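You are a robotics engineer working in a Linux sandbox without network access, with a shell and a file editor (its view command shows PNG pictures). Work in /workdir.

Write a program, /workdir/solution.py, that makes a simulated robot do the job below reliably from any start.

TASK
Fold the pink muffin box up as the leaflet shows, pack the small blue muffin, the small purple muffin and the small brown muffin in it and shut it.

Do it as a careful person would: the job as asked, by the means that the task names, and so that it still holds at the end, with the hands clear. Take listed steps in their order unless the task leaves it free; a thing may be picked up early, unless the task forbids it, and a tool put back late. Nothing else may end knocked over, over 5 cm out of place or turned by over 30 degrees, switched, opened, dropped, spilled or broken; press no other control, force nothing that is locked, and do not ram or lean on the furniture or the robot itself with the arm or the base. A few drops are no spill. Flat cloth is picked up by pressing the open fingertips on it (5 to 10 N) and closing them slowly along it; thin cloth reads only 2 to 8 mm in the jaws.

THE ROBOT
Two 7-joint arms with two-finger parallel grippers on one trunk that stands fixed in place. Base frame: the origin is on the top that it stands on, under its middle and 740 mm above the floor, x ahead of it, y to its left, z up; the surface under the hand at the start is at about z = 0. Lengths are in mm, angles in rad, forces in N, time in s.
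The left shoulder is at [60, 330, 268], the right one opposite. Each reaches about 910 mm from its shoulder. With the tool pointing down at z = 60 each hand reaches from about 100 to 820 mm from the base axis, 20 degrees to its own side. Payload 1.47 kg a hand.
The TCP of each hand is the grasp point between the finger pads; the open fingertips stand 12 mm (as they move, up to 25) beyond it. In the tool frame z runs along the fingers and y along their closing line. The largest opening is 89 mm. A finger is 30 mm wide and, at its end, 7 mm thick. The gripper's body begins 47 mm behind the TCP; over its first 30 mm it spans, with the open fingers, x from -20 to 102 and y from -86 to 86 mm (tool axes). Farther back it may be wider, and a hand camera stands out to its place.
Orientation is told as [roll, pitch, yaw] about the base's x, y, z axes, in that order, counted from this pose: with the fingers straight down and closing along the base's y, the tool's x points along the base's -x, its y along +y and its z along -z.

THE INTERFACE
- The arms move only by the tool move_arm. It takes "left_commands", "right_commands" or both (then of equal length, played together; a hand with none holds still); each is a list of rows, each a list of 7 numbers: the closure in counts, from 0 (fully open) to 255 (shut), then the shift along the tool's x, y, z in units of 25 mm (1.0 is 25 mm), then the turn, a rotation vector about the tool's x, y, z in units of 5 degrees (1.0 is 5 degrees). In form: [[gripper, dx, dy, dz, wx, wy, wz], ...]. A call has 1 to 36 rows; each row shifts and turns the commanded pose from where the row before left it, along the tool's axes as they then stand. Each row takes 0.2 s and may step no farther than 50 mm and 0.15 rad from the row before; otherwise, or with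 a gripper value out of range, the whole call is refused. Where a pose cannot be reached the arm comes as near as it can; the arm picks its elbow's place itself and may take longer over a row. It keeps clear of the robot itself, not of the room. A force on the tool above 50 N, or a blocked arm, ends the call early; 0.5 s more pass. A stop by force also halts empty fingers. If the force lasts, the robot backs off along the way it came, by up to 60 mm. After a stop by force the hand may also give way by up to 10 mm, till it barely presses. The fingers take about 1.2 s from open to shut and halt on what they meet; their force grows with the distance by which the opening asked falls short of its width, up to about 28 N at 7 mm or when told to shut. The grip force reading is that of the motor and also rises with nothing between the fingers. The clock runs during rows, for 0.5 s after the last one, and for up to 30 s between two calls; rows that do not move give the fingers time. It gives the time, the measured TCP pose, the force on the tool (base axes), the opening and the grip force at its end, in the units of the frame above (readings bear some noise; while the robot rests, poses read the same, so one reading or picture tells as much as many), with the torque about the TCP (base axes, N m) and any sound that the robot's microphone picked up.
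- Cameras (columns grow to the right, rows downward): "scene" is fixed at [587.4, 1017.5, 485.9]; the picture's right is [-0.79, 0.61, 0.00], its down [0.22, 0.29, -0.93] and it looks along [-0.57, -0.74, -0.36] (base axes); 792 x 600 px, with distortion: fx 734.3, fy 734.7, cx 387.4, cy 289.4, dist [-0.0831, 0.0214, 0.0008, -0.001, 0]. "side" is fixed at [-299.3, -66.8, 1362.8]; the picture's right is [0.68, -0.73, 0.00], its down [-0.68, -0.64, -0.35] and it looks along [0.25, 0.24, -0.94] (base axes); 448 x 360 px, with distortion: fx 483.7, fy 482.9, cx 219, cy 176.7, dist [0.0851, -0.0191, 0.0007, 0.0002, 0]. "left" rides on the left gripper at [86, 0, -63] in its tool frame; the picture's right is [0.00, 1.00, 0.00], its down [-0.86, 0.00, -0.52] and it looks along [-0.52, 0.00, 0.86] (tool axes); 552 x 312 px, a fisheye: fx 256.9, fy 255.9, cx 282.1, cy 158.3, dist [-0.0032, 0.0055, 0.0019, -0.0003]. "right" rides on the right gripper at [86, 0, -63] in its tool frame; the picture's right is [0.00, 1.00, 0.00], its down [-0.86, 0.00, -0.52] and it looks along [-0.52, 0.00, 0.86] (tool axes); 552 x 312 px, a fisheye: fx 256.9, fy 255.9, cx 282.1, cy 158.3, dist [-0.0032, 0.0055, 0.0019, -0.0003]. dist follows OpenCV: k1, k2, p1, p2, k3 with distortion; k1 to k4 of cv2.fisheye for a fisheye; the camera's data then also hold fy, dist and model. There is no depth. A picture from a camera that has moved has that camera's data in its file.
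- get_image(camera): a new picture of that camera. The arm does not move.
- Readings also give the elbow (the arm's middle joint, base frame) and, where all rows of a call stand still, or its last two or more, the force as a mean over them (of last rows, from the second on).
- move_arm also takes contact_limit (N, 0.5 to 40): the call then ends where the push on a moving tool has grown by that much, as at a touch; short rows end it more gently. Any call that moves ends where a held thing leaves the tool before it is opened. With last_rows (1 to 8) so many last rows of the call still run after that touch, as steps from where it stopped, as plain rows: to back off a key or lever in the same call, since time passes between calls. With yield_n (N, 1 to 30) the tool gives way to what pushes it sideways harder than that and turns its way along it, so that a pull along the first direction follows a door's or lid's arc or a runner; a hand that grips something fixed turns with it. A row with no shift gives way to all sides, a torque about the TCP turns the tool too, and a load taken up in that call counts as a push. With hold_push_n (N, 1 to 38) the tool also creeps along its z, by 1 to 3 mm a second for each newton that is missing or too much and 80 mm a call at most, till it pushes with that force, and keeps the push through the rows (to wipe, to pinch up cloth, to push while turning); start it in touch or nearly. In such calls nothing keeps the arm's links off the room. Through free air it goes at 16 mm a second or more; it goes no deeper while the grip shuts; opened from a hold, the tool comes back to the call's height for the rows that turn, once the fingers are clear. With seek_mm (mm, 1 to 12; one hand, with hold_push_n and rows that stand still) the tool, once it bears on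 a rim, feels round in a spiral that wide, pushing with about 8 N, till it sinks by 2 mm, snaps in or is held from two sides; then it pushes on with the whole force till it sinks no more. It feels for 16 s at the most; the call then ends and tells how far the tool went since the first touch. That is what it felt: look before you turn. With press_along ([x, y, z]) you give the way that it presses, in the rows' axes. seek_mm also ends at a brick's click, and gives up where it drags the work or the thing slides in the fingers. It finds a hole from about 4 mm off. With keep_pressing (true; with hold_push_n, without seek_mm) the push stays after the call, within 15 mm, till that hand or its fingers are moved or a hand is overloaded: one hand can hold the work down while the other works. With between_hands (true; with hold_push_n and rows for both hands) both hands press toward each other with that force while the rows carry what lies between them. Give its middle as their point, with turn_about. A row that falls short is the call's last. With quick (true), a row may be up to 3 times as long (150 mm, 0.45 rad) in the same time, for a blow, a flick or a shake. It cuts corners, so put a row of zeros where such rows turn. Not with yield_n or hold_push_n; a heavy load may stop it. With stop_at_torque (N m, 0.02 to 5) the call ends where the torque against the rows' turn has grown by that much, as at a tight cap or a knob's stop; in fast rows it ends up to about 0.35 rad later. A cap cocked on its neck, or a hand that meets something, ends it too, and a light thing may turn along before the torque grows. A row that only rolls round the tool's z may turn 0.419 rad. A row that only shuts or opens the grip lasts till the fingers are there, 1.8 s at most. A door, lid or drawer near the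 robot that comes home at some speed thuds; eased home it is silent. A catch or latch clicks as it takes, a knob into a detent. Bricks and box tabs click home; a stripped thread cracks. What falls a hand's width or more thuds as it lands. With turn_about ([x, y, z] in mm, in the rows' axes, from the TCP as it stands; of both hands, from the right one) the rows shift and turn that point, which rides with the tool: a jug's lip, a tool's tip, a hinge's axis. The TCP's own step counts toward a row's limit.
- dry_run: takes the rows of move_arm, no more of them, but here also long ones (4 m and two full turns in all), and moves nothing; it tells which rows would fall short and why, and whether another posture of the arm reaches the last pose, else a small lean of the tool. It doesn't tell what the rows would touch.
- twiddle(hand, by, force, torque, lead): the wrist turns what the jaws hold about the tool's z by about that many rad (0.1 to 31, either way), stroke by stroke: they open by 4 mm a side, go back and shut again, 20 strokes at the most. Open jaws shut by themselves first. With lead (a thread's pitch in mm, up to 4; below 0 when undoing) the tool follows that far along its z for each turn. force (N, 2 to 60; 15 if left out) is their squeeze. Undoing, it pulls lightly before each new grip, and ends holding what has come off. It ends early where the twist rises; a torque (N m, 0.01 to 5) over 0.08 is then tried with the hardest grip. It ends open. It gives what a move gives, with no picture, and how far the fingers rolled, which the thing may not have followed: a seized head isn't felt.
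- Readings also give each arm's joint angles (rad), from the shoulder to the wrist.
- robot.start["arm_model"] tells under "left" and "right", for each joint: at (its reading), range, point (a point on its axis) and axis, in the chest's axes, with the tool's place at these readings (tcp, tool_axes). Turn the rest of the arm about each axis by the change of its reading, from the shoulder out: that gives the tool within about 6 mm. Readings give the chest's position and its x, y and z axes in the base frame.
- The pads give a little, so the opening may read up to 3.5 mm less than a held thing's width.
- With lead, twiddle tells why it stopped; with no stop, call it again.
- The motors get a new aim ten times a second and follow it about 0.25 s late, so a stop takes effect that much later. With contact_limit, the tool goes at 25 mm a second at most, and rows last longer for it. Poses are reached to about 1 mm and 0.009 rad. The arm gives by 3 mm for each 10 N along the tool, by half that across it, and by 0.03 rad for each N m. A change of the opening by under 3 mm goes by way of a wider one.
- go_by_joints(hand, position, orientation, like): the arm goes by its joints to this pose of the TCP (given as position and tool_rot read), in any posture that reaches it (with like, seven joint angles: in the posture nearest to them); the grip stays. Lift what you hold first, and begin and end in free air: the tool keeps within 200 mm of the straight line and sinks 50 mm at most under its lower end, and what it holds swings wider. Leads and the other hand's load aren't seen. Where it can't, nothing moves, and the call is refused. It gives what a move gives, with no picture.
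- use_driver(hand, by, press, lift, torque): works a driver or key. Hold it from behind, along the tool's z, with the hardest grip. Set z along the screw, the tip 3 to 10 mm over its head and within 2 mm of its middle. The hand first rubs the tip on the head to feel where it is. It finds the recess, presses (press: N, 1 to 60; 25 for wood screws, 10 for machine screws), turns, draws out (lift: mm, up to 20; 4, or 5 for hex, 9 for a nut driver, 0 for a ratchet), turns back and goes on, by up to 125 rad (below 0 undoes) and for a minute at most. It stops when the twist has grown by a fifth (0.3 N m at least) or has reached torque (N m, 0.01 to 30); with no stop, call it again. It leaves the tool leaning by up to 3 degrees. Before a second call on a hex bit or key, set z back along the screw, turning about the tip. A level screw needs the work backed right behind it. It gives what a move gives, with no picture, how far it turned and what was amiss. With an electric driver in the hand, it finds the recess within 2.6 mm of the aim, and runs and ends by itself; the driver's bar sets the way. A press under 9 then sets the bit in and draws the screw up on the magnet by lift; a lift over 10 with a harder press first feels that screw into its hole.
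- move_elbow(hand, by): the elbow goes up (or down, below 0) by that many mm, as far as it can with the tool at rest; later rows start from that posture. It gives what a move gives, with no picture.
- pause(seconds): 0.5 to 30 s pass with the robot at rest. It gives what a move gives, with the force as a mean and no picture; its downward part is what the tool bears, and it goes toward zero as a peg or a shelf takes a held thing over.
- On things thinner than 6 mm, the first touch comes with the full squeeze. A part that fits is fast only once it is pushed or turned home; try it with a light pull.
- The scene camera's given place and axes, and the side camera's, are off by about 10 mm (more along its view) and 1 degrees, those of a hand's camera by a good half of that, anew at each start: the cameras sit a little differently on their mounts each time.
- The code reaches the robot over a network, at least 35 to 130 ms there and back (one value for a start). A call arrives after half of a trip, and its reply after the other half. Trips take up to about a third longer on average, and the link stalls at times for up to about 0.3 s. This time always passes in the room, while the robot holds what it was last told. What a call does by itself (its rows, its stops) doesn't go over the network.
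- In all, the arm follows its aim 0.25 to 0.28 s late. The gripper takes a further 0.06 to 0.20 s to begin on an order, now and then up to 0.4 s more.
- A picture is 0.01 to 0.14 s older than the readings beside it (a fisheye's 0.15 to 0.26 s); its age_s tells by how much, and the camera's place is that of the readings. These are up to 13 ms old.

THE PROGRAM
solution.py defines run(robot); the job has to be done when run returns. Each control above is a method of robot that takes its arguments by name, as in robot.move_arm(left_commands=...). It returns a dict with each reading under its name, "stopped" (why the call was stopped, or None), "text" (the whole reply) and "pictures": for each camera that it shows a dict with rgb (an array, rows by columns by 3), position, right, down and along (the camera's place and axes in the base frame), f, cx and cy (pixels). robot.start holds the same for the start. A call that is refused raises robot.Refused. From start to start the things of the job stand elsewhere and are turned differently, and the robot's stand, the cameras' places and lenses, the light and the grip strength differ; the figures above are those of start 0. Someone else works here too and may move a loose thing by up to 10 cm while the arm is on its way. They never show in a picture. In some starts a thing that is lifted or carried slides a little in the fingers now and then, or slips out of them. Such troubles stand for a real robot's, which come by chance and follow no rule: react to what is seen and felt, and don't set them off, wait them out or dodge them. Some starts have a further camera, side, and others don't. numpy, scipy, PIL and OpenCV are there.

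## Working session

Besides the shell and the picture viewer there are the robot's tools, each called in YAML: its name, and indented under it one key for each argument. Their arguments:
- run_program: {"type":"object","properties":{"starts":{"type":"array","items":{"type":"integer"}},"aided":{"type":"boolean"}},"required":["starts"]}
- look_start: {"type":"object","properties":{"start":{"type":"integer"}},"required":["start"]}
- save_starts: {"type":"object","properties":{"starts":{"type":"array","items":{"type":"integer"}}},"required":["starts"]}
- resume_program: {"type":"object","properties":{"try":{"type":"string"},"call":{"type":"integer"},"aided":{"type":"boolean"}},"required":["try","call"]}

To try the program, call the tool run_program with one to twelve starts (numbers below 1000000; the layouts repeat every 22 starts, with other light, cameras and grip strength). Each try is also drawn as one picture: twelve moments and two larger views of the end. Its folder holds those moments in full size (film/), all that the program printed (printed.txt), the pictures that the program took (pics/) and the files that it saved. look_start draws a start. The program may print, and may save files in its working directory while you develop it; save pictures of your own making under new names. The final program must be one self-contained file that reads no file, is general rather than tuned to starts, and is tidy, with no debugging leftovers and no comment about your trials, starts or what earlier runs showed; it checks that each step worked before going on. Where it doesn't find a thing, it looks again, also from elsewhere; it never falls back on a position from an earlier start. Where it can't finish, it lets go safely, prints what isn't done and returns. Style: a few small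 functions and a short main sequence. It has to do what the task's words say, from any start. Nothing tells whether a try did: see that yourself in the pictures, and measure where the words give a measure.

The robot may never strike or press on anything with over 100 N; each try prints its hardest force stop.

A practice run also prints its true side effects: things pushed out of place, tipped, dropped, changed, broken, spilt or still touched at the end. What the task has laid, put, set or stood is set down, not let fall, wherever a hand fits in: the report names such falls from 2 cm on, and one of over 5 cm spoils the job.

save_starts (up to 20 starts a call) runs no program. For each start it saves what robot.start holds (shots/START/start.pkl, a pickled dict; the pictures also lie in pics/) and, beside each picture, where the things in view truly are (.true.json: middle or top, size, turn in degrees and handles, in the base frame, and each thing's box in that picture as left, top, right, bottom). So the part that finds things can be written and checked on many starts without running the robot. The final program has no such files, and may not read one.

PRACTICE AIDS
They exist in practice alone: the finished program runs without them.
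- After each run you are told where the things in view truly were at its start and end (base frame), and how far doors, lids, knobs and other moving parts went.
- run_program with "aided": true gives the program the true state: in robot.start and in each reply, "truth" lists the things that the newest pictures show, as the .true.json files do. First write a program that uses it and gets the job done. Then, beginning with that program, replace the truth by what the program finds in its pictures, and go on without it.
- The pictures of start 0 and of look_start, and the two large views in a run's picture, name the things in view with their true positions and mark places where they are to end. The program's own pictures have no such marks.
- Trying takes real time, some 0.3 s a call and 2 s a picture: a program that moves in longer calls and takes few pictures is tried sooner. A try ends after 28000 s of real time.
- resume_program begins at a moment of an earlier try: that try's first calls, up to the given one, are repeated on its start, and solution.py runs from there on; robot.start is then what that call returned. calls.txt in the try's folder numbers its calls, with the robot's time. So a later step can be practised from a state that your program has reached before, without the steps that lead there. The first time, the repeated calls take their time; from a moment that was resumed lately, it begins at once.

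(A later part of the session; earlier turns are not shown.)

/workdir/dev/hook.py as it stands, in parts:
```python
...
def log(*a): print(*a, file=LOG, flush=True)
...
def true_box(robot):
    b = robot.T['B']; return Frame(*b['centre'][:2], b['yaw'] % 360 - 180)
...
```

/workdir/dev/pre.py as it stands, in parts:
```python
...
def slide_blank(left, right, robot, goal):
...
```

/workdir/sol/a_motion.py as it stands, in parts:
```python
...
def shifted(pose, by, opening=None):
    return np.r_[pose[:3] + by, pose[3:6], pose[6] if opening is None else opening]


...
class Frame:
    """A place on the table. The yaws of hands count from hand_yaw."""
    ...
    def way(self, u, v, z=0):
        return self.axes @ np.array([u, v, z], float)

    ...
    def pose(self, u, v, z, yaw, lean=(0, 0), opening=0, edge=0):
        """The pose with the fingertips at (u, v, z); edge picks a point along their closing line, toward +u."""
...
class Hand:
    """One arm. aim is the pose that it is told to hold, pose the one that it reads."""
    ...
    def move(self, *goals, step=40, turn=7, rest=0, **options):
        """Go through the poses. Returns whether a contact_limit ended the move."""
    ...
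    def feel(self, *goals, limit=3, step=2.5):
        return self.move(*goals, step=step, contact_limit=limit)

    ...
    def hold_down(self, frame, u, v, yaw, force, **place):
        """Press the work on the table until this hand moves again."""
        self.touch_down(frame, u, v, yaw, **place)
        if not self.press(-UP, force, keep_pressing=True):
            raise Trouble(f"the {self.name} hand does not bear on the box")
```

```bash
cd /workdir; cat > dev/f2.py <<'E'
def main(robot):
    left, right = Hand(robot, 'left'), Hand(robot, 'right')
    robot.check = False
    box = slide_blank(left, right, robot, Frame(335, -10))
    right.hold_down(box, -58, -15, -10, 25)
    left.move(box.pose(140, 20, 100, 90))
    for name, yaw, w, lean, edge, hs in (('back', 90, 0, 0, -7, (0.3, 1, 1.8)), ('pad', 90, 50, 5, 25, (0.8, 1.5, 2.2)), ('narrow', 180, 0, 0, 0, (0.3, 1, 1.8))):
        off = 15 if name == 'narrow' else 0
        for h in hs:
            box = true_box(robot)
            at = lambda u, z: box.pose(127.5 + u + off, 20, z, yaw, (lean, 0), w, edge)
            left.move(at(6, 15), at(5, h + 2), step=15); left.move(at(5, h), rest=1); left.move(at(4, h), rest=1)
            z0 = left.pose[2] - at(0, 0)[2]
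            t = left.feel(at(-8, h), limit=10, step=1)
            d = true_box(robot).axes.T @ (left.pose[:3] - at(0, 0)[:3])
            log('RES', name, h, 'z0 %.1f' % z0, t, d, left.force, 'w', left.pose[6], 'LS', robot.T['B left side']['now'] if 'B left side' in robot.T else [v['now'] for k, v in robot.T.items() if k.endswith('left side')])
            left.move(shifted(left.aim, box.way(12, 0, 1)), step=6)
E
dev/mk f2
```

```text
(no output)
```

resume_program:
  try: "036_start0"
  call: 8
  aided: true

```text
start 0: the program ran to its end; ended at 140 s after 76 calls; force stops 0; side effects: muffin box is still touched; picture: runs/044_start0/film.png
truly, at the start (base frame, mm): pink muffin box middle [194.0, 155.0, 2.0], turned 176.0 degrees; small blue muffin middle [206.0, 473.0, 21.0], turned -111.0 degrees; pink muffin box inside top [194.0, 153.0, 3.0], turned 176.0 degrees; small purple muffin middle [121.0, 497.0, 21.0], turned -41.0 degrees; small brown muffin middle [42.0, 537.0, 21.0], turned 29.0 degrees; box leaflet middle [417.0, 121.0, 133.0], turned -92.0 degrees; pink muffin box left back ear middle [289.0, 41.0, 2.0], turned to 0.0 degrees (shut 90.0, open 0.0); pink muffin box left side middle [296.0, 148.0, 2.0], turned to -0.0 degrees (shut 90.0, open 0.0); pink muffin box left lid wing middle [271.0, -64.0, 2.0], turned to 0.0 degrees (shut 90.0, open 0.0); pink muffin box back wall middle [187.0, 48.0, 2.0], turned to -0.0 degrees (shut 90.0, open 0.0); pink muffin box left front ear middle [303.0, 255.0, 2.0], turned to -0.0 degrees (shut 90.0, open 0.0); pink muffin box lid middle [180.0, -54.0, 2.0], turned to 0.0 degrees (shut 90.0, open 0.0); folded blue t-shirt middle [292.0, 871.0, 31.0], turned -89.0 degrees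; long platter middle [123.0, 501.0, 6.0], turned 69.0 degrees; folded navy t-shirt middle [295.0, 875.0, 10.0], turned -91.0 degrees; pink muffin box front wall middle [202.0, 262.0, 2.0], turned to -0.0 degrees (shut 90.0, open 0.0)
truly, at the end (base frame, mm): pink muffin box middle [333.0, 3.0, 2.0], turned 172.0 degrees; small blue muffin middle [206.0, 473.0, 21.0], turned -111.0 degrees; pink muffin box inside top [332.0, 1.0, 3.0], turned 172.0 degrees; small purple muffin middle [121.0, 497.0, 21.0], turned -41.0 degrees; small brown muffin middle [42.0, 537.0, 21.0], turned 29.0 degrees; pink muffin box right side middle [231.0, 17.0, 2.0], turned to 0.2 degrees (shut 90.0, open 0.0); pink muffin box left side middle [434.0, -11.0, 2.0], turned to 1.1 degrees (shut 90.0, open 0.0); pink muffin box left front ear middle [449.0, 95.0, 2.0], turned to -0.0 degrees (shut 90.0, open 0.0); pink muffin box right back ear middle [217.0, -89.0, 2.0], turned to 0.2 degrees (shut 90.0, open 0.0); pink muffin box back wall middle [318.0, -103.0, 2.0], turned to 0.1 degrees (shut 90.0, open 0.0); pink muffin box right front ear middle [246.0, 124.0, 2.0], turned to -0.0 degrees (shut 90.0, open 0.0); pink muffin box front wall middle [347.0, 109.0, 2.0], turned to 0.0 degrees (shut 90.0, open 0.0); pink muffin box left back ear middle [419.0, -117.0, 2.0], turned to 0.2 degrees (shut 90.0, open 0.0); pink muffin box wall top middle [351.0, 138.0, 2.0], turned to -0.0 degrees (shut 90.0, open 0.0); box leaflet middle [621.0, 126.0, 133.0], turned -86.0 degrees; pink muffin box inner wall middle [355.0, 166.0, 2.0], turned to -0.0 degrees (shut 90.0, open 0.0)
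truly, parts that move: pink muffin box left back ear turns from 90 (shut) to 0 (open) degrees: 0 at the start, 0 to 0.2 on the way, 0.2 at the end; pink muffin box left side turns from 90 (shut) to 0 (open) degrees: -0 at the start, -0 to 3 on the way, 1.1 at the end; pink muffin box left lid wing turns from 90 (shut) to 0 (open) degrees: 0 at the start, 0 to 0 on the way, 0 at the end; pink muffin box back wall turns from 90 (shut) to 0 (open) degrees: -0 at the start, -0 to 0.1 on the way, 0.1 at the end; pink muffin box left front ear turns from 90 (shut) to 0 (open) degrees: -0 at the start, -0 to -0 on the way, -0 at the end; pink muffin box lid turns from 90 (shut) to 0 (open) degrees: 0 at the start, 0 to 0 on the way, 0 at the end; pink muffin box front wall turns from 90 (shut) to 0 (open) degrees: -0 at the start, -0 to 0.2 on the way, 0 at the end; pink muffin box wall top turns from 90 (shut) to 0 (open) degrees: -0 at the start, -0 to -0 on the way, -0 at the end
```

```bash
cd /workdir; dev/lg | grep -E "RES|TROUBLE|limit|slide"
```

```text
#4 slide_blank R[171.6 181. 2.9] w70 F[ 0 -1 4] |
#5 slide_blank R[230.3 111.3 2.9] w70 F[0 0 3] row 20: TOUCH | B(243,103 y-6.0)
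#6 slide_blank R[230.5 111.4 2.8] w71 F[ 0 -3 8] |
#7 slide_blank R[246.1 95.6 2.9] w70 F[ 1 -1 6] row 7: TOUCH | B(256,90 y-6.0)
#8 slide_blank R[246.5 95.8 2.7] w71 F[ 0 -4 10] |
#9 slide_blank R[248.3 93.5 3.1] w70 F[ 0 -1 3] row 3: TOUCH | B(260,86 y-6.0)
#10 slide_blank R[248.6 93.8 2.8] w71 F[ 0 -2 9] |
#11 slide_blank R[285. 51.8 3. ] w70 F[ 1 -1 4] row 13: TOUCH | B(292,53 y-7.0)
#12 slide_blank R[285.6 52.1 2.7] w71 F[ 1 -5 12] |
#13 slide_blank R[295.9 38.4 2.6] w70 F[ 1 -1 4] row 6: TOUCH | B(303,41 y-7.0)
#18 slide_blank R[285.1 71. 2.8] w70 F[-1 0 5] |
#19 slide_blank R[301.9 46.6 2.9] w70 F[2 0 3] row 8: TOUCH | B(314,27 y-8.0)
#20 slide_blank R[301.8 46.6 2.8] w71 F[ 0 -2 9] |
#21 slide_blank R[305.3 39.9 2.8] w70 F[ 0 -1 3] row 4: TOUCH | B(319,21 y-8.0)
#22 slide_blank R[305.5 40.3 2.7] w70 F[ 0 -3 7] |
#23 slide_blank R[321.5 14.8 2.6] w70 F[-2 2 6] | B(332,2 y-8.0)
RES back 0.3 z0 1.2 False [-2.6  1.4  1.8] [ 7.7 -3.8 -0.8] w 0.3 LS 2.3
RES back 1 z0 0.7 False [-6.8 -0.5  2.8] [ 1.3 -0.7  2.9] w 0.3 LS -0.0
RES back 1.8 z0 1.9 False [-6.4 -0.2  2.6] [ 1.1 -0.8  1.7] w 0.3 LS -0.0
RES pad 0.8 z0 0.6 False [-2.1  0.7  2.1] [ 9.1 -1.6 -0.7] w 51.5 LS 2.3
RES pad 1.5 z0 1.3 False [-6.6 -0.7  3.3] [0.7 1.3 2.8] w 50.5 LS -0.0
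RES pad 2.2 z0 2.3 False [-6.6  0.6  3.2] [ 1.2 -0.4  1.9] w 50.3 LS -0.0
RES narrow 0.3 z0 -0.3 True [-1.   0.4  2.6] [ 0.6  0.3 -0.1] w 0.0 LS 1.8
RES narrow 1 z0 0.7 True [-0.6 -0.2  1.2] [1.7 0.2 0.1] w 0.0 LS 0.6
RES narrow 1.8 z0 0.8 True [-1.   0.5  4.9] [ 0.2  0.2 -0.1] w 0.0 LS 3.0
```

```bash
cd /workdir; ls; ls sol dev v; wc -l sol/* dev/*.py; cat sol/a_motion.py
```

```text
__pycache__
dev
pics
runs
shots
sol
solution.py
start0
v
dev:
clear.py
e1.py
e10.py
e11.py
e12.py
e13.py
e14.py
e15.py
e16.py
e17.py
e18.py
e19.py
e2.py
e20.py
e21.py
e22.py
e3.py
e4.py
e5.py
e6.py
e7.py
e8.py
e9.py
f1.py
f2.py
fake.py
hook.py
lg
lib0.py
lib1.py
mk
pre.py
rr

sol:
a_motion.py
c_fold.py

v:
a.png
cam.py
gripper.png
kin.py
leaflet.png
m.png
mont.py
scenes.png
sides.png
  210 sol/a_motion.py
  154 sol/c_fold.py
   34 dev/clear.py
   13 dev/e1.py
   30 dev/e10.py
   31 dev/e11.py
   33 dev/e12.py
   25 dev/e13.py
   18 dev/e14.py
   27 dev/e15.py
   25 dev/e16.py
   32 dev/e17.py
   21 dev/e18.py
   13 dev/e19.py
   22 dev/e2.py
   31 dev/e20.py
   20 dev/e21.py
   62 dev/e22.py
   24 dev/e3.py
   25 dev/e4.py
   27 dev/e5.py
   15 dev/e6.py
    8 dev/e7.py
   24 dev/e8.py
   39 dev/e9.py
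   13 dev/f1.py
   17 dev/f2.py
   53 dev/fake.py
  125 dev/hook.py
  166 dev/lib0.py
  106 dev/lib1.py
   36 dev/pre.py
 1479 total
"""Folds the pink muffin box, packs the three muffins in it and shuts it.

Lengths are in mm, angles in degrees, forces in N.
A hand's pose is an array: x, y, z of the TCP, yaw, lean toward x, lean toward y, opening.
The box's frame lies in the middle of its floor; v runs to the front wall and u across.
"""
import re

import cv2
import numpy as np
from scipy.optimize import least_squares
from scipy.spatial.transform import Rotation

UP = np.array([0.0, 0.0, 1.0])
TOOL_DOWN = np.diag([-1.0, 1.0, -1.0])
WIDEST = 88.9
SHOULDERS = {"left": np.array([60, 330, 268]), "right": np.array([60, -330, 268])}


class Trouble(Exception):
    """A step did not work."""


# ---------------------------------------------------------------- geometry

def unit(angle):
    return np.array([np.cos(np.radians(angle)), np.sin(np.radians(angle))])


def normal(vector):
    return vector / np.linalg.norm(vector)


def turned(*vector):
    return Rotation.from_rotvec(vector, degrees=True).as_matrix()


def tool_axes(pose):
    return turned(-pose[5], pose[4], 0) @ turned(0, 0, pose[3]) @ TOOL_DOWN


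def tip_reach(opening):
    """How far the fingertips stand beyond the TCP."""
    return np.sqrt(55 ** 2 - (opening / 2 - 9) ** 2) - 29.7


def fingertips(pose):
    return pose[:3] + tool_axes(pose)[:, 2] * tip_reach(pose[6])


def shifted(pose, by, opening=None):
    return np.r_[pose[:3] + by, pose[3:6], pose[6] if opening is None else opening]


def read_pose(reply, name, yaw_near):
    axes = Rotation.from_euler("xyz", reply[name + "_tool_rot"]).as_matrix()
    slant = np.hypot(*axes[:2, 2])
    lean = axes[:2, 2] * np.degrees(np.arctan2(slant, axes[2, 2])) / max(slant, 1e-9)
    spin = turned(lean[1], -lean[0], 0) @ axes
    yaw = np.degrees(np.arctan2(spin[1, 0], spin[0, 0]))
    yaw += 360 * round((yaw_near - yaw) / 360)
    return np.r_[reply[name + "_position"], yaw, lean, np.clip(reply[name + "_grip_width"], 0, WIDEST)]


class Frame:
    """A place on the table. The yaws of hands count from hand_yaw."""

    def __init__(self, x, y, yaw=0.0, hand_yaw=None):
        self.origin, self.yaw, self.axes = np.array([x, y, 0.0]), yaw, turned(0, 0, yaw)
        self.hand_yaw = yaw if hand_yaw is None else hand_yaw

    def way(self, u, v, z=0):
        return self.axes @ np.array([u, v, z], float)

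    def point(self, u, v, z=0):
        return self.origin + self.way(u, v, z)

    def local(self, point):
        return self.axes.T @ (point - self.origin)

    def part(self, u, v, turn=0):
        return Frame(*self.point(u, v)[:2], self.yaw + turn, self.hand_yaw)

    def pose(self, u, v, z, yaw, lean=(0, 0), opening=0, edge=0):
        """The pose with the fingertips at (u, v, z); edge picks a point along their closing line, toward +u."""
        pose = np.r_[0, 0, 0, self.hand_yaw + yaw, self.way(*lean)[:2], opening]
        axes = tool_axes(pose)
        across = edge * np.sign(axes[:, 1] @ self.axes[:, 0])
        pose[:3] = self.point(u, v, z) - axes @ [0, across, tip_reach(opening)]
        return pose


BASE = Frame(0, 0)


# ------------------------------------------------------------------ motion

def trace(start, goals, step, turn):
    path = []
    for goal in goals:
        change = goal - start
        count = np.ceil(max(np.linalg.norm(change[:3]) / step, np.linalg.norm(change[3:6]) / turn, 1))
        path += [start + change * (i + 1) / count for i in range(int(count))]
        start = goal
    return path


def rows_along(start, path):
    rows = []
    for pose in path:
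        back = tool_axes(start).T
        spin = Rotation.from_matrix(back @ tool_axes(pose)).as_rotvec(degrees=True)
        closure = np.clip(255 * (1 - pose[6] / WIDEST), 0, 255)
        rows.append(np.r_[closure, back @ (pose[:3] - start[:3]) / 25, spin / 5].tolist())
        start = pose
    return rows


class Hand:
    """One arm. aim is the pose that it is told to hold, pose the one that it reads."""

    def __init__(self, robot, name):
        self.robot, self.name = robot, name
        x, y, _ = robot.start[name + "_position"] - SHOULDERS[name]
        roll = 180 + np.degrees(robot.start[name + "_joint angles"][6])
        self.read(robot.start, np.degrees(np.arctan2(y, x)) + (roll if name == "left" else -roll))
        self.aim, self.unsure = self.pose, True

    def read(self, reply, yaw_near):
        self.reply = reply
        self.pose = read_pose(reply, self.name, yaw_near)
        self.force = np.array(reply.get(self.name + "_mean force", reply[self.name + "_wrist_force"]))

    def give(self, force):
        """How far the TCP yields to a force; each joint is a spring (N mm per rad)."""
        tcp, shoulder, elbow = self.pose[:3], SHOULDERS[self.name], np.array(self.reply[self.name + "_elbow"])
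        level = normal(np.cross(UP, tcp - shoulder))
        wrist = tcp + np.cross(level, 76 * tool_axes(self.pose)[:, 2]) - 247 * tool_axes(self.pose)[:, 2]
        joints = ((shoulder, UP, 1.5e6), (shoulder, level, 1.5e6), (shoulder, elbow - shoulder, 1e6),
                  (elbow, level, 1e6), (wrist, wrist - elbow, 1e6), (wrist, level, 0.8e6))
        levers = np.array([np.cross(normal(axis), tcp - point) / np.sqrt(spring) for point, axis, spring in joints])
        return levers.T @ levers @ force + 0.04 * force

    def play(self, path, options):
        """Run one call and keep track of the aim. Returns the number of rows that ran."""
        reply = self.robot.move_arm(**{self.name + "_commands": rows_along(self.aim, path)}, **options)
        row = re.search(r"row (\d+)", reply["stopped"] or "")
        count = min(int(row.group(1)), len(path)) if row else len(path)
        self.aim = path[count - 1].copy()
        self.read(reply, self.aim[3])
        if reply["stopped"] or "hold_push_n" in options:
            self.aim[:3] = self.pose[:3] - self.give(self.force)
            if reply["stopped"]:
                self.aim[3:6] = self.pose[3:6]
            self.unsure = True
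        elif np.linalg.norm(self.force) < 2:
            self.aim[:6] += (self.pose - self.aim)[:6] * (0.9 if self.unsure else 0.5)
            self.unsure = False
        return count

    def move(self, *goals, step=40, turn=7, rest=0, **options):
        """Go through the poses. Returns whether a contact_limit ended the move."""
        path = trace(self.aim, goals, step, turn) + [goals[-1]] * rest
        while path:
            path = path[self.play(path[:36], options):]
            stopped = self.reply["stopped"] or ""
            if "as much as was asked" in stopped:
                return True
            if stopped and "left the tool" not in stopped:
                raise Trouble(f"the {self.name} hand was {stopped}")
            if "out of reach" in self.reply["text"] and np.linalg.norm((self.pose - self.aim)[:3]) > 8:
                raise Trouble(f"the {self.name} hand cannot reach its place")
            if stopped:
                path = trace(self.aim, path or goals[-1:], step, turn)
        return False

    def feel(self, *goals, limit=3, step=2.5):
        return self.move(*goals, step=step, contact_limit=limit)

    def press(self, way, force, **options):
        """From a touch, lean on the work with this force. Returns whether it bears it."""
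        self.move(shifted(self.aim, self.give(force * way + self.force) + 0.5 * way), step=3, rest=1)
        if options:
            self.push(way, force, **options)
        return -self.force @ way > 0.3 * force

    def push(self, way, force, *goals, step=40, rest=3, **options):
        along = tool_axes(self.aim).T @ normal(way)
        self.move(*(goals or [self.aim]), step=step, rest=rest, hold_push_n=force,
                  press_along=along.tolist(), **options)

    def rise(self, height=100):
        """Lift the fingertips straight up to this height."""
        gain = max(height - fingertips(self.pose)[2], 10)
        self.move(shifted(self.aim, 10 * UP), shifted(self.aim, gain * UP), step=25)

    def touch_down(self, frame, u, v, yaw, lean=(0, 0), opening=0, z=3):
        """Come down on a face that lies at this height."""
        low = z + 12 * np.sin(np.radians(np.hypot(*lean)))
        self.move(*[frame.pose(u, v, height, yaw, lean, opening) for height in (100, low + 5)])
        if not self.feel(frame.pose(u, v, low - 6, yaw, lean, opening), step=2):
            raise Trouble(f"the {self.name} hand found nothing to rest on")

    def hold_down(self, frame, u, v, yaw, force, **place):
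        """Press the work on the table until this hand moves again."""
        self.touch_down(frame, u, v, yaw, **place)
        if not self.press(-UP, force, keep_pressing=True):
            raise Trouble(f"the {self.name} hand does not bear on the box")
```

```bash
cd /workdir; cat sol/c_fold.py; cat dev/pre.py dev/hook.py dev/f1.py dev/mk dev/lg dev/rr
```

```text
# ----------------------------------------------------------------- folding
# A crease is a Frame on the fold line whose u points out along the flat panel.

def lift_panel(hand, crease, length, yaw, force=14, room=9, top=75):
    """Push on a flat panel's edge, so that friction carries it up round its crease.

    Returns the crease where the edge was felt.
    """
    def at(u, z):
        return crease.pose(u, 0, z, yaw, edge=-6)

    def arc(angle):
        out, up = unit(angle)
        return crease.way(out, 0, up) * (length - 1)

    hand.move(at(length + room, 95), at(length + room, 10), at(length + 9, 7))
    if not hand.feel(at(length + 9, -6), step=2) or fingertips(hand.pose)[2] > 3:
        raise Trouble("the fingertips did not reach the table beside a panel")
    table = hand.pose[2]
    hand.move(shifted(hand.aim, UP), rest=1)
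    hand.move(shifted(hand.aim, (table + 0.2 - hand.pose[2]) * UP), rest=1)
    hand.feel(shifted(hand.aim, crease.way(-18, 0)), limit=5, step=1.5)
    bears = hand.press(crease.way(-1, 0), force)
    error = crease.local(fingertips(hand.pose))[0] - 6 - length
    if abs(error) > 9 or not bears:
        raise Trouble("a panel's edge was not felt where it was seen")
    for first, last, middle in ((3, 20, 3), (20, 45, 32), (45, top, (45 + top) / 2)):
        angles = np.linspace(first, last, int((last - first) / 3) + 1)[1:]
        hand.push(-arc(middle), force, *[shifted(hand.aim, arc(a) - arc(first)) for a in angles], rest=1)
        if np.linalg.norm(hand.force) < 0.25 * force:
            raise Trouble("a panel slipped off the finger")
    free = shifted(hand.aim, arc(top) * 9 / length)
    hand.move(free, shifted(free, crease.way(length + 10 - length * unit(top)[0], 0)), step=7, rest=1)
    return crease.part(error, 0)


def fold_over(hand, crease, length, yaw, top, leans=(10, 30)):
    """Bend a half raised panel far over: it springs back by about half."""
    def at(angle):
        out, up = unit(angle)
        lean = np.interp(angle, (45, 130), leans)
        radius = length - 13
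        return crease.pose(radius * out + 1.5 * up, 0, 1.5 + radius * up - 1.5 * out, yaw, (lean, 0), edge=-6)

    hand.move(crease.pose(length + 6, 0, 0.35 * length, yaw, (leans[0], 0), edge=-6), step=15)
    hand.move(*[at(a) for a in np.linspace(45, top, 16)], step=6, rest=3)
    away = shifted(at(70), crease.way(25, 0))
    hand.move(*[at(a) for a in np.arange(top - 10, 69, -10)], away, step=9)
    hand.move(crease.pose(length - 5, 0, 110, yaw))


def fold_ear(hand, box, side, end, yaw, lean=0):
    """Sweep an ear round with one finger, then pinch it against its side wall."""
    def at(angle, room=0):
        along, across = unit(angle)
        offset = 1.5 + room + 6.5 * abs(along) + 15 * abs(across)
        pad = 83 - 35 * across + offset * along
        opening = max(np.interp(angle, (20, 70, 100, 170), (70, 100, 100, 78)) - pad, 0)
        tilt = np.interp(angle, (-40, 70), (lean, 0))
        v = 78 + 35 * along + offset * across
        return box.pose(side * (pad + opening / 2), end * v, 12, yaw, (tilt, 0), opening)

    hand.move(shifted(at(-40, 6), 85 * UP), at(-40, 6))
    hand.move(*[at(a) for a in np.linspace(-40, 170, 22)], step=10, rest=4)
    free = box.pose(side * 50, end * 42, 12, yaw, opening=76)
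    hand.move(free, step=2.5, rest=2)
    hand.move(shifted(free, 85 * UP))


def roll_inner_wall(hand, crease, yaw):
    """Stand the front wall up with one finger and curl the inner wall over the ears with the other."""
    def jaw(u, z, opening, lean):
        return crease.pose(u, 0, z, yaw, (lean, 0), opening, edge=opening / 2)

    def curl(angle, lean):
        inward, down = unit(angle)
        opening = (1.5 + 35 * inward + 1.5 * down) / unit(lean)[0]
        return jaw(1.5, 59.5 - 35 * down + 1.5 * inward - opening * unit(lean)[1], opening, lean)

    hand.move(jaw(64, 100, 70, 30), jaw(64, 22, 70, 30))
    hand.move(*[jaw(1.5 + 44 * unit(a)[0], 44 * unit(a)[1] - 1, 70, np.interp(a, (35, 90), (30, 45)))
                for a in range(35, 91, 5)], rest=2)
    hand.move(curl(-25, 45), step=4, rest=3)
    hand.move(curl(0, 33), curl(20, 22), curl(40, 10), step=4, turn=3, rest=2)
    hand.move(curl(55, 3), curl(70, 0), curl(82, 0), step=2, turn=3, rest=2)
    hand.move(shifted(jaw(1.5, 20, 9, 0), 0, opening=0), rest=4)
    if hand.pose[6] > 14:
        raise Trouble("the inner wall did not go down")


def carry(hand, box, goal, u, v, yaw):
    """Slide the box to goal by one of its standing walls."""
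    hand.move(box.pose(u, v, 100, yaw, opening=60), box.pose(u, v, 22, yaw, opening=60))
    hand.move(box.pose(u, v, 22, yaw), step=3, rest=6)
    if not 0.5 < hand.pose[6] < 14:
        raise Trouble("no wall of the box is between the fingers")
    hand.move(goal.pose(u, v, 22, yaw), step=12, turn=2, rest=2)
    hand.move(shifted(hand.aim, 0, opening=60), rest=4)
    hand.rise()


def fold_far_side(left, right, box, work):
    right.hold_down(box, -58, -15, -10, 25)
    left.move(box.pose(130, 120, 140, 90))
    crease = lift_panel(left, box.part(76.5, 10), 51, 90)
    fold_over(left, crease, 51, 90, 172)
    right.rise()
    right.move(work.pose(-135, 5, 105, -90))


def fold_near_side(left, right, box):
    left.hold_down(box, 50, 28, 180, 25, lean=(8, 0))
    crease = lift_panel(right, box.part(-76.5, 5, 180), 51, -90)
    fold_over(right, crease, 51, -90, 172)
    left.rise()


def fold_ears(left, right, box):
    left.hold_down(box, 0, 160, 90, 15)
    fold_ear(right, box, -1, -1, -90, lean=12)
    fold_ear(right, box, 1, -1, -90)
    left.rise()
    right.move(box.pose(20, -150, 100, -180))
    right.hold_down(box, 20, -150, -270, 15)
    fold_ear(left, box, 1, 1, 90)
    fold_ear(left, box, -1, 1, 90)
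    left.move(box.pose(0, 200, 110, 180))
    right.rise()


def fold_front(left, right, box):
    right.hold_down(box, 0, -40, -270, 30, lean=(0, -14))
    crease = lift_panel(left, box.part(0, 136, 90), 51, 180, force=16)
    fold_over(left, crease, 51, 180, 160)
    crease = lift_panel(left, box.part(0, 81.5, 90), 60, 180, room=32)
    roll_inner_wall(left, crease.part(0, -42), 180)
    right.rise(120)
    return crease.part(-81.5, 0, -90)


def lock_tabs(left, right, box):
    left.move(shifted(left.aim, 0, opening=8), rest=3)
    right.move(box.pose(0, -100, 125, -225), box.pose(-20, -110, 125, -160), box.pose(-50, -110, 125, -90),
               box.pose(-65, 20, 110, -90, (-28, 0)), box.pose(-55, 78, 85, -90, (-28, 0)),
               box.pose(-55, 78, 66, -90, (-28, 0)))
    for force in (15, 25, 37):
        right.push(-UP, force, rest=5, keep_pressing=True)
    left.move(shifted(left.aim, 0, opening=0), rest=4)
    left.move(shifted(left.aim, 0, opening=30), rest=4)
    right.rise()
    right.move(box.pose(-65, 20, 110, -90, (-28, 0)), box.pose(0, -100, 130, -90))
    left.rise()


def see(robot):
    robot.get_image('side' if 'side' in robot.start['pictures'] else 'scene'); return true_box(robot)
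def park(h):
    h.move(BASE.pose(330, 330, 200, 90) if h.name == 'left' else BASE.pose(400, -300, 130, -45))
def push_leaflet(left, right, robot):
    t = robot.T['box leaflet']; x, y = t['centre'][:2]
    left.rise(290); right.rise(290)
    if y > 0: left.move(BASE.pose(290, 420, 290, 90))
    else: right.move(BASE.pose(400, -400, 290, -45))
    hand = right if y > 0 else left
    hand.move(BASE.pose(x - 140, y, 290, 0, opening=80), BASE.pose(x - 140, y, 20, 0, opening=80))
    hand.move(BASE.pose(497, y, 20, 0, opening=80), step=15)
    hand.move(BASE.pose(400, y, 110, 0, opening=80))
    if y < 0: right.move(BASE.pose(400, -400, 130, -45))
def slide_blank(left, right, robot, goal):
    box = see(robot)
    hand = right if box.origin[1] > -20 else left
    for k in range(8):
        way = goal.origin - box.origin
        if np.linalg.norm(way) < 25: break
        along = box.axes.T @ normal(way)
        u, v, _ = -35 * along
        u = max(u, (165 - box.point(0, v)[0]) / box.axes[0, 0])
        stroke = min(1.15 * np.linalg.norm(way), (112 - u) / 0.35, 230)
        yaw = (np.degrees(np.arctan2(along[1], along[0])) + 90) % 180 - 90
        yaw += 180 * (hand is left and yaw < -30) - 180 * (hand is right and yaw > 30)
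        hand.touch_down(box, u, v, yaw, opening=70)
        end = hand.pose[:2] + normal(way)[:2] * stroke
        for _ in range(5):
            hand.move(shifted(hand.aim, -2.2 * UP))
            if not hand.feel(np.r_[end, hand.aim[2:]], limit=14, step=5):
                break
        hand.rise()
        box = see(robot)
    park(left)
    return box

# ================= dev instrumentation =================
import pickle, sys, os
np.set_printoptions(precision=1, suppress=True, linewidth=200)
Rot = Rotation; tipz = tip_reach; HANDS = ('left', 'right')
LOG = open('log.txt', 'w'); REC = open('rec.pkl', 'wb')
def log(*a): print(*a, file=LOG, flush=True)
SHORT = {'back wall':'BW','front wall':'FW','inner wall':'IW','wall top':'WT','left back ear':'LBE','left front ear':'LFE','left side':'LS','right back ear':'RBE','right front ear':'RFE','right side':'RS','lid':'LID','lid flap':'FL','left lid wing':'LW','right lid wing':'RW'}
def truth(r): return {t['name'].replace('pink muffin box', 'B').strip(): t for t in r.get('truth', [])}
def rpy2R(r): return Rot.from_euler('xyz', r).as_matrix() @ TOOL_DOWN
def R2rpy(R): return Rot.from_matrix(R @ TOOL_DOWN).as_euler('xyz')
class Spy:
    Refused = None
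    def __init__(s, robot):
        s.r = robot; s.start = s.last = robot.start; s.n = 0; s.Refused = robot.Refused; s.seen = {}; s.T = truth(s.last); s.check = True
        m = robot.start.get('arm_model') or pickle.load(open('/workdir/shots/0/start.pkl', 'rb'))['arm_model']
        s.arms = {h: Arm(h, m[h]) for h in HANDS}
    def state(s, r):
        T = truth(r); s.T.update(T); b = T.get('B'); S = {}
        if b: S['B'] = '(%.0f,%.0f y%.1f%s)' % (*b['centre'][:2], b['yaw'] % 360 - 180, ' t%.0f' % b['tilt'] if b['tilt'] > 1 else '')
        for n, t in sorted(T.items()):
            if 'now' in t: S[SHORT.get(n[2:], n)] = '%.0f' % (t['now'] if abs(t['now']) > 1.5 else 0); s.seen.setdefault(SHORT.get(n[2:], n), '0')
            elif 'small' in n: S[n.split()[1][:2]] = '(%.0f,%.0f,%.0f%s)' % (*t['centre'], ' t%.0f' % t['tilt'] if t['tilt'] > 4 else '')
            elif 'leaflet' in n: S['leaf'] = '(%.0f,%.0f y%.0f%s)' % (*t['centre'][:2], t['yaw'], ' t%.0f' % t['tilt'] if t['tilt'] > 1 else '')
        out = ' '.join(k + v for k, v in S.items() if s.seen.get(k) != v); s.seen.update(S); return out
    def tag(s):
        f = sys._getframe(2)
        while f and (f.f_code.co_name in ('play', 'move', 'feel', 'push', 'press', 'move_arm', 'get_image', 'done', 'move_both', 'picture')): f = f.f_back
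        return f.f_code.co_name
    def done(s, r, what):
        s.n += 1; s.last = r if 'left_position' in r else s.last
        pickle.dump((s.n, {k: v for k, v in r.items() if k != 'pictures'}), REC); REC.flush()
        st = (r.get('stopped') or '').replace('the force on the tool changed by as much as was asked', 'TOUCH').replace('stopped in ', '').split('; the comm')[0].replace(' (right hand)', '').replace(' (left hand)', '').replace('the held thing left the tool', 'LEFT')
        extra = ' '.join(l for l in r.get('text', '').split('\n') if 'sound' in l or 'short by' in l or 'hear' in l or 'leant' in l or 'click' in l or 'thud' in l)
        log(' '.join(('#%d %s %s %s | %s %s' % (s.n, s.tag(), what, st, s.state(r), extra)).split()))
        return r
    def move_arm(s, **kw):
        P = {}
        for h in HANDS:
            if kw.get(h + '_commands'):
                p, R = np.array(s.last[h + '_position']), rpy2R(s.last[h + '_tool_rot']); P[h] = []
                for r in kw[h + '_commands']:
                    p = p + R @ (np.array(r[1:4]) * 25); R = R @ Rot.from_rotvec(np.radians(r[4:]) * 5).as_matrix(); P[h].append((p, R, WIDEST * (1 - r[0] / 255)))
        if s.check:
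            g = path_gap(s, P)
            if g[0] < 20: log('  GAP %.0f' % g[0], g[1], g[2], 'row', g[3])
        r = s.r.move_arm(**kw); what = ''
        for h in P:
            q = read_pose(r, h, 0); F = np.array(r.get(h + '_mean force', r[h + '_wrist_force']))
            what += '%s%s w%.0f%s ' % (h[0].upper(), fingertips(q).round(1), q[6], ' F%s' % F.round().astype(int) if np.linalg.norm(F) > 1.7 else '')
        return s.done(r, what)
    def get_image(s, camera): return s.done(s.r.get_image(camera=camera), 'pic ' + camera)
    def pause(s, seconds): return s.done(s.r.pause(seconds=seconds), 'pause')
def true_box(robot):
    b = robot.T['B']; return Frame(*b['centre'][:2], b['yaw'] % 360 - 180)
def run(robot):
    spy = Spy(robot)
    try: main(spy)
    except Trouble as e:
        log('TROUBLE', e); spy.get_image('scene')
def rodr(a, t):
    K = np.array([[0, -a[2], a[1]], [a[2], 0, -a[0]], [-a[1], a[0], 0]]); return np.eye(3) + np.sin(t) * K + (1 - np.cos(t)) * K @ K
class Arm:
    def __init__(s, h, m):
        CH = np.array([0, 0, 267.8]); s.h = h
        s.at = np.array(m['at']); s.rng = np.array(m['range']); s.pt = np.array(m['point']) + CH
        s.ax = np.array(m['axis']); s.ax /= np.linalg.norm(s.ax, axis=1)[:, None]
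        s.tcp = np.array(m['tcp']) + CH; s.R = Rot.from_matrix(np.array(m['tool_axes']).T).as_matrix()
    def fk(s, q):
        R = np.eye(3); t = np.zeros(3); P = []; A = []
        for i in range(7):
            P.append(R @ s.pt[i] + t); A.append(R @ s.ax[i])
            Q = rodr(s.ax[i], q[i] - s.at[i]); t = R @ (s.pt[i] - Q @ s.pt[i]) + t; R = R @ Q
        return R @ s.tcp + t, R @ s.R, np.array(P), np.array(A)
    def ik(s, q, p, R, it=60, q0=None, k=0.0):
        q = np.array(q, float)
        for _ in range(it):
            pp, RR, P, A = s.fk(q)
            e = np.r_[(p - pp) / 300, Rot.from_matrix(R @ RR.T).as_rotvec()]
            J = np.vstack([np.cross(A, pp - P).T / 300, A.T])
            Ji = J.T @ np.linalg.inv(J @ J.T + 1e-5 * np.eye(6))
            d = Ji @ e
            if q0 is not None: d = d + k * (np.eye(7) - Ji @ J) @ (q0 - q)
            n = np.abs(d).max(); q += d * min(1, 0.15 / max(n, 1e-9))
            if n < 1e-4: break
        return q
    def posture(s, p, R):
        d = p - 150 * R[:, 2] - s.pt[0]; az = np.arctan2(d[1], d[0]); yaw = np.arctan2(-R[1, 0], -R[0, 0])
        sg = s.ax[0][2] > 0
        q7 = (np.pi + (az - yaw) * (1 if sg else -1) + np.pi) % (2 * np.pi) - np.pi
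        q0 = np.array([az if sg else -az, 0, 0, 2.3, 0, 0.8, q7])
        return s.ik(q0, p, R, q0=q0, k=0.3)
from scipy.spatial.distance import cdist
def _box(x0,x1,y0,y1,z0,z1,s=16):
    g=[np.linspace(a,b,max(2,int(np.ceil((b-a)/s))+1)) for a,b in ((x0,x1),(y0,y1),(z0,z1))]
    P=np.stack(np.meshgrid(*g,indexing='ij'),-1); m=np.zeros(P.shape[:3],bool)
    m[[0,-1]]=True; m[:,[0,-1]]=True; m[:,:,[0,-1]]=True
    return P[m]
_FIX=np.vstack([_box(-26,26,-51,51,-95,-47),_box(-35,35,-46,46,-150,-95),_box(-50,-30,-18,18,-115,-70),_box(73,110,-14,14,-104,-67),_box(35,75,-5,5,-125,-100),_box(-10,10,38,52,-175,-157)])
def cloud(p,R,w,P=None):
    "spheres (x,y,z,r) of a hand and, with the joints' points P, of its arm"
    F=[]; w=max(w,0)
    for s in (1,-1):
        F+=[_box(-15,15,w/2,w/2+7,tipz(w)-12,tipz(w))*[1,s,1],_box(-15,15,w/2,w/2+15,tipz(w)-50,tipz(w)-12)*[1,s,1],_box(-10,10,40,52+34*(w/89)**0.6,-95,-55)*[1,s,1]]
    H=np.vstack([_FIX]+F); S=[np.c_[H@R.T+p,np.zeros(len(H))]]
    S.append(np.array([[*(p+R[:,2]*z),40] for z in (-165,-190,-215,-245)]))
    if P is not None:
        for a,c,r in ((P[5],p-R[:,2]*247,50),(P[3],P[5],58),(P[1],P[2],62),(P[1]*[1,1,0],P[1],55)):
            S.append(np.array([[*(a+(c-a)*t),r] for t in np.linspace(0,1,8)]))
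    return np.vstack(S)
def gap(A,B):
    D=cdist(A[:,:3],B[:,:3])-A[:,3:]-B[:,3]
    i,j=np.unravel_index(D.argmin(),D.shape); return D[i,j],A[i],B[j]
def path_gap(b,poses):
    q={h:np.array(b.last[h+'_joint angles']) for h in HANDS}; best=(1e9,); n=max(map(len,poses.values())); C={}
    for i in sorted({*range(0,n,2),n-1}):
        for h in HANDS:
            if h in poses:
                p,R,w=poses[h][i]; q[h]=b.arms[h].ik(q[h],p,R,it=12)
            elif h in C: continue
            else: p,R,w=np.array(b.last[h+'_position']),rpy2R(b.last[h+'_tool_rot']),b.last[h+'_grip_width']
            C[h]=cloud(p,R,w,b.arms[h].fk(q[h])[2])
        g=gap(C['left'],C['right'])
        if g[0]<best[0]: best=(*g,i)
    return best
def main(robot):
    left, right = Hand(robot, 'left'), Hand(robot, 'right')
    work = Frame(335, -10 if robot.T['box leaflet']['centre'][1] > 0 else -135)
    if os.environ.get('FAKE'): work = true_box(robot)
    push_leaflet(left, right, robot)
    box = slide_blank(left, right, robot, work)
    fold_far_side(left, right, box, work)
    carry(left, see(robot), work, 76.5, 0, 90)
    fold_near_side(left, right, see(robot))
    fold_ears(left, right, see(robot))
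    box = fold_front(left, right, see(robot))
    lock_tabs(left, right, box)
    robot.get_image('scene')
#!/bin/bash
cd /workdir; cat sol/*.py dev/hook.py dev/pre.py dev/$1.py > solution.py; python3 -m py_compile solution.py
#!/bin/bash
cd /workdir; d=$(ls -d runs/* | tail -1); echo $d; tail -n ${1:-200} $d/log.txt
#!/usr/bin/env python3
import sys,pickle,numpy as np
np.set_printoptions(precision=1,suppress=True)
f=open(f'/workdir/runs/{sys.argv[1]}/rec.pkl','rb'); a,b=map(int,sys.argv[2:4])
try:
    while 1:
        n,r=pickle.load(f)
        if a<=n<=b and 'left_position' in r:
            print(n,r['clock'],*[f"{h[0].upper()}{np.array(r[h+'_position'])} F{np.array(r.get(h+'_mean force',r[h+'_wrist_force']))} w{r[h+'_grip_width']}" for h in ('left','right')])
except EOFError: pass
```

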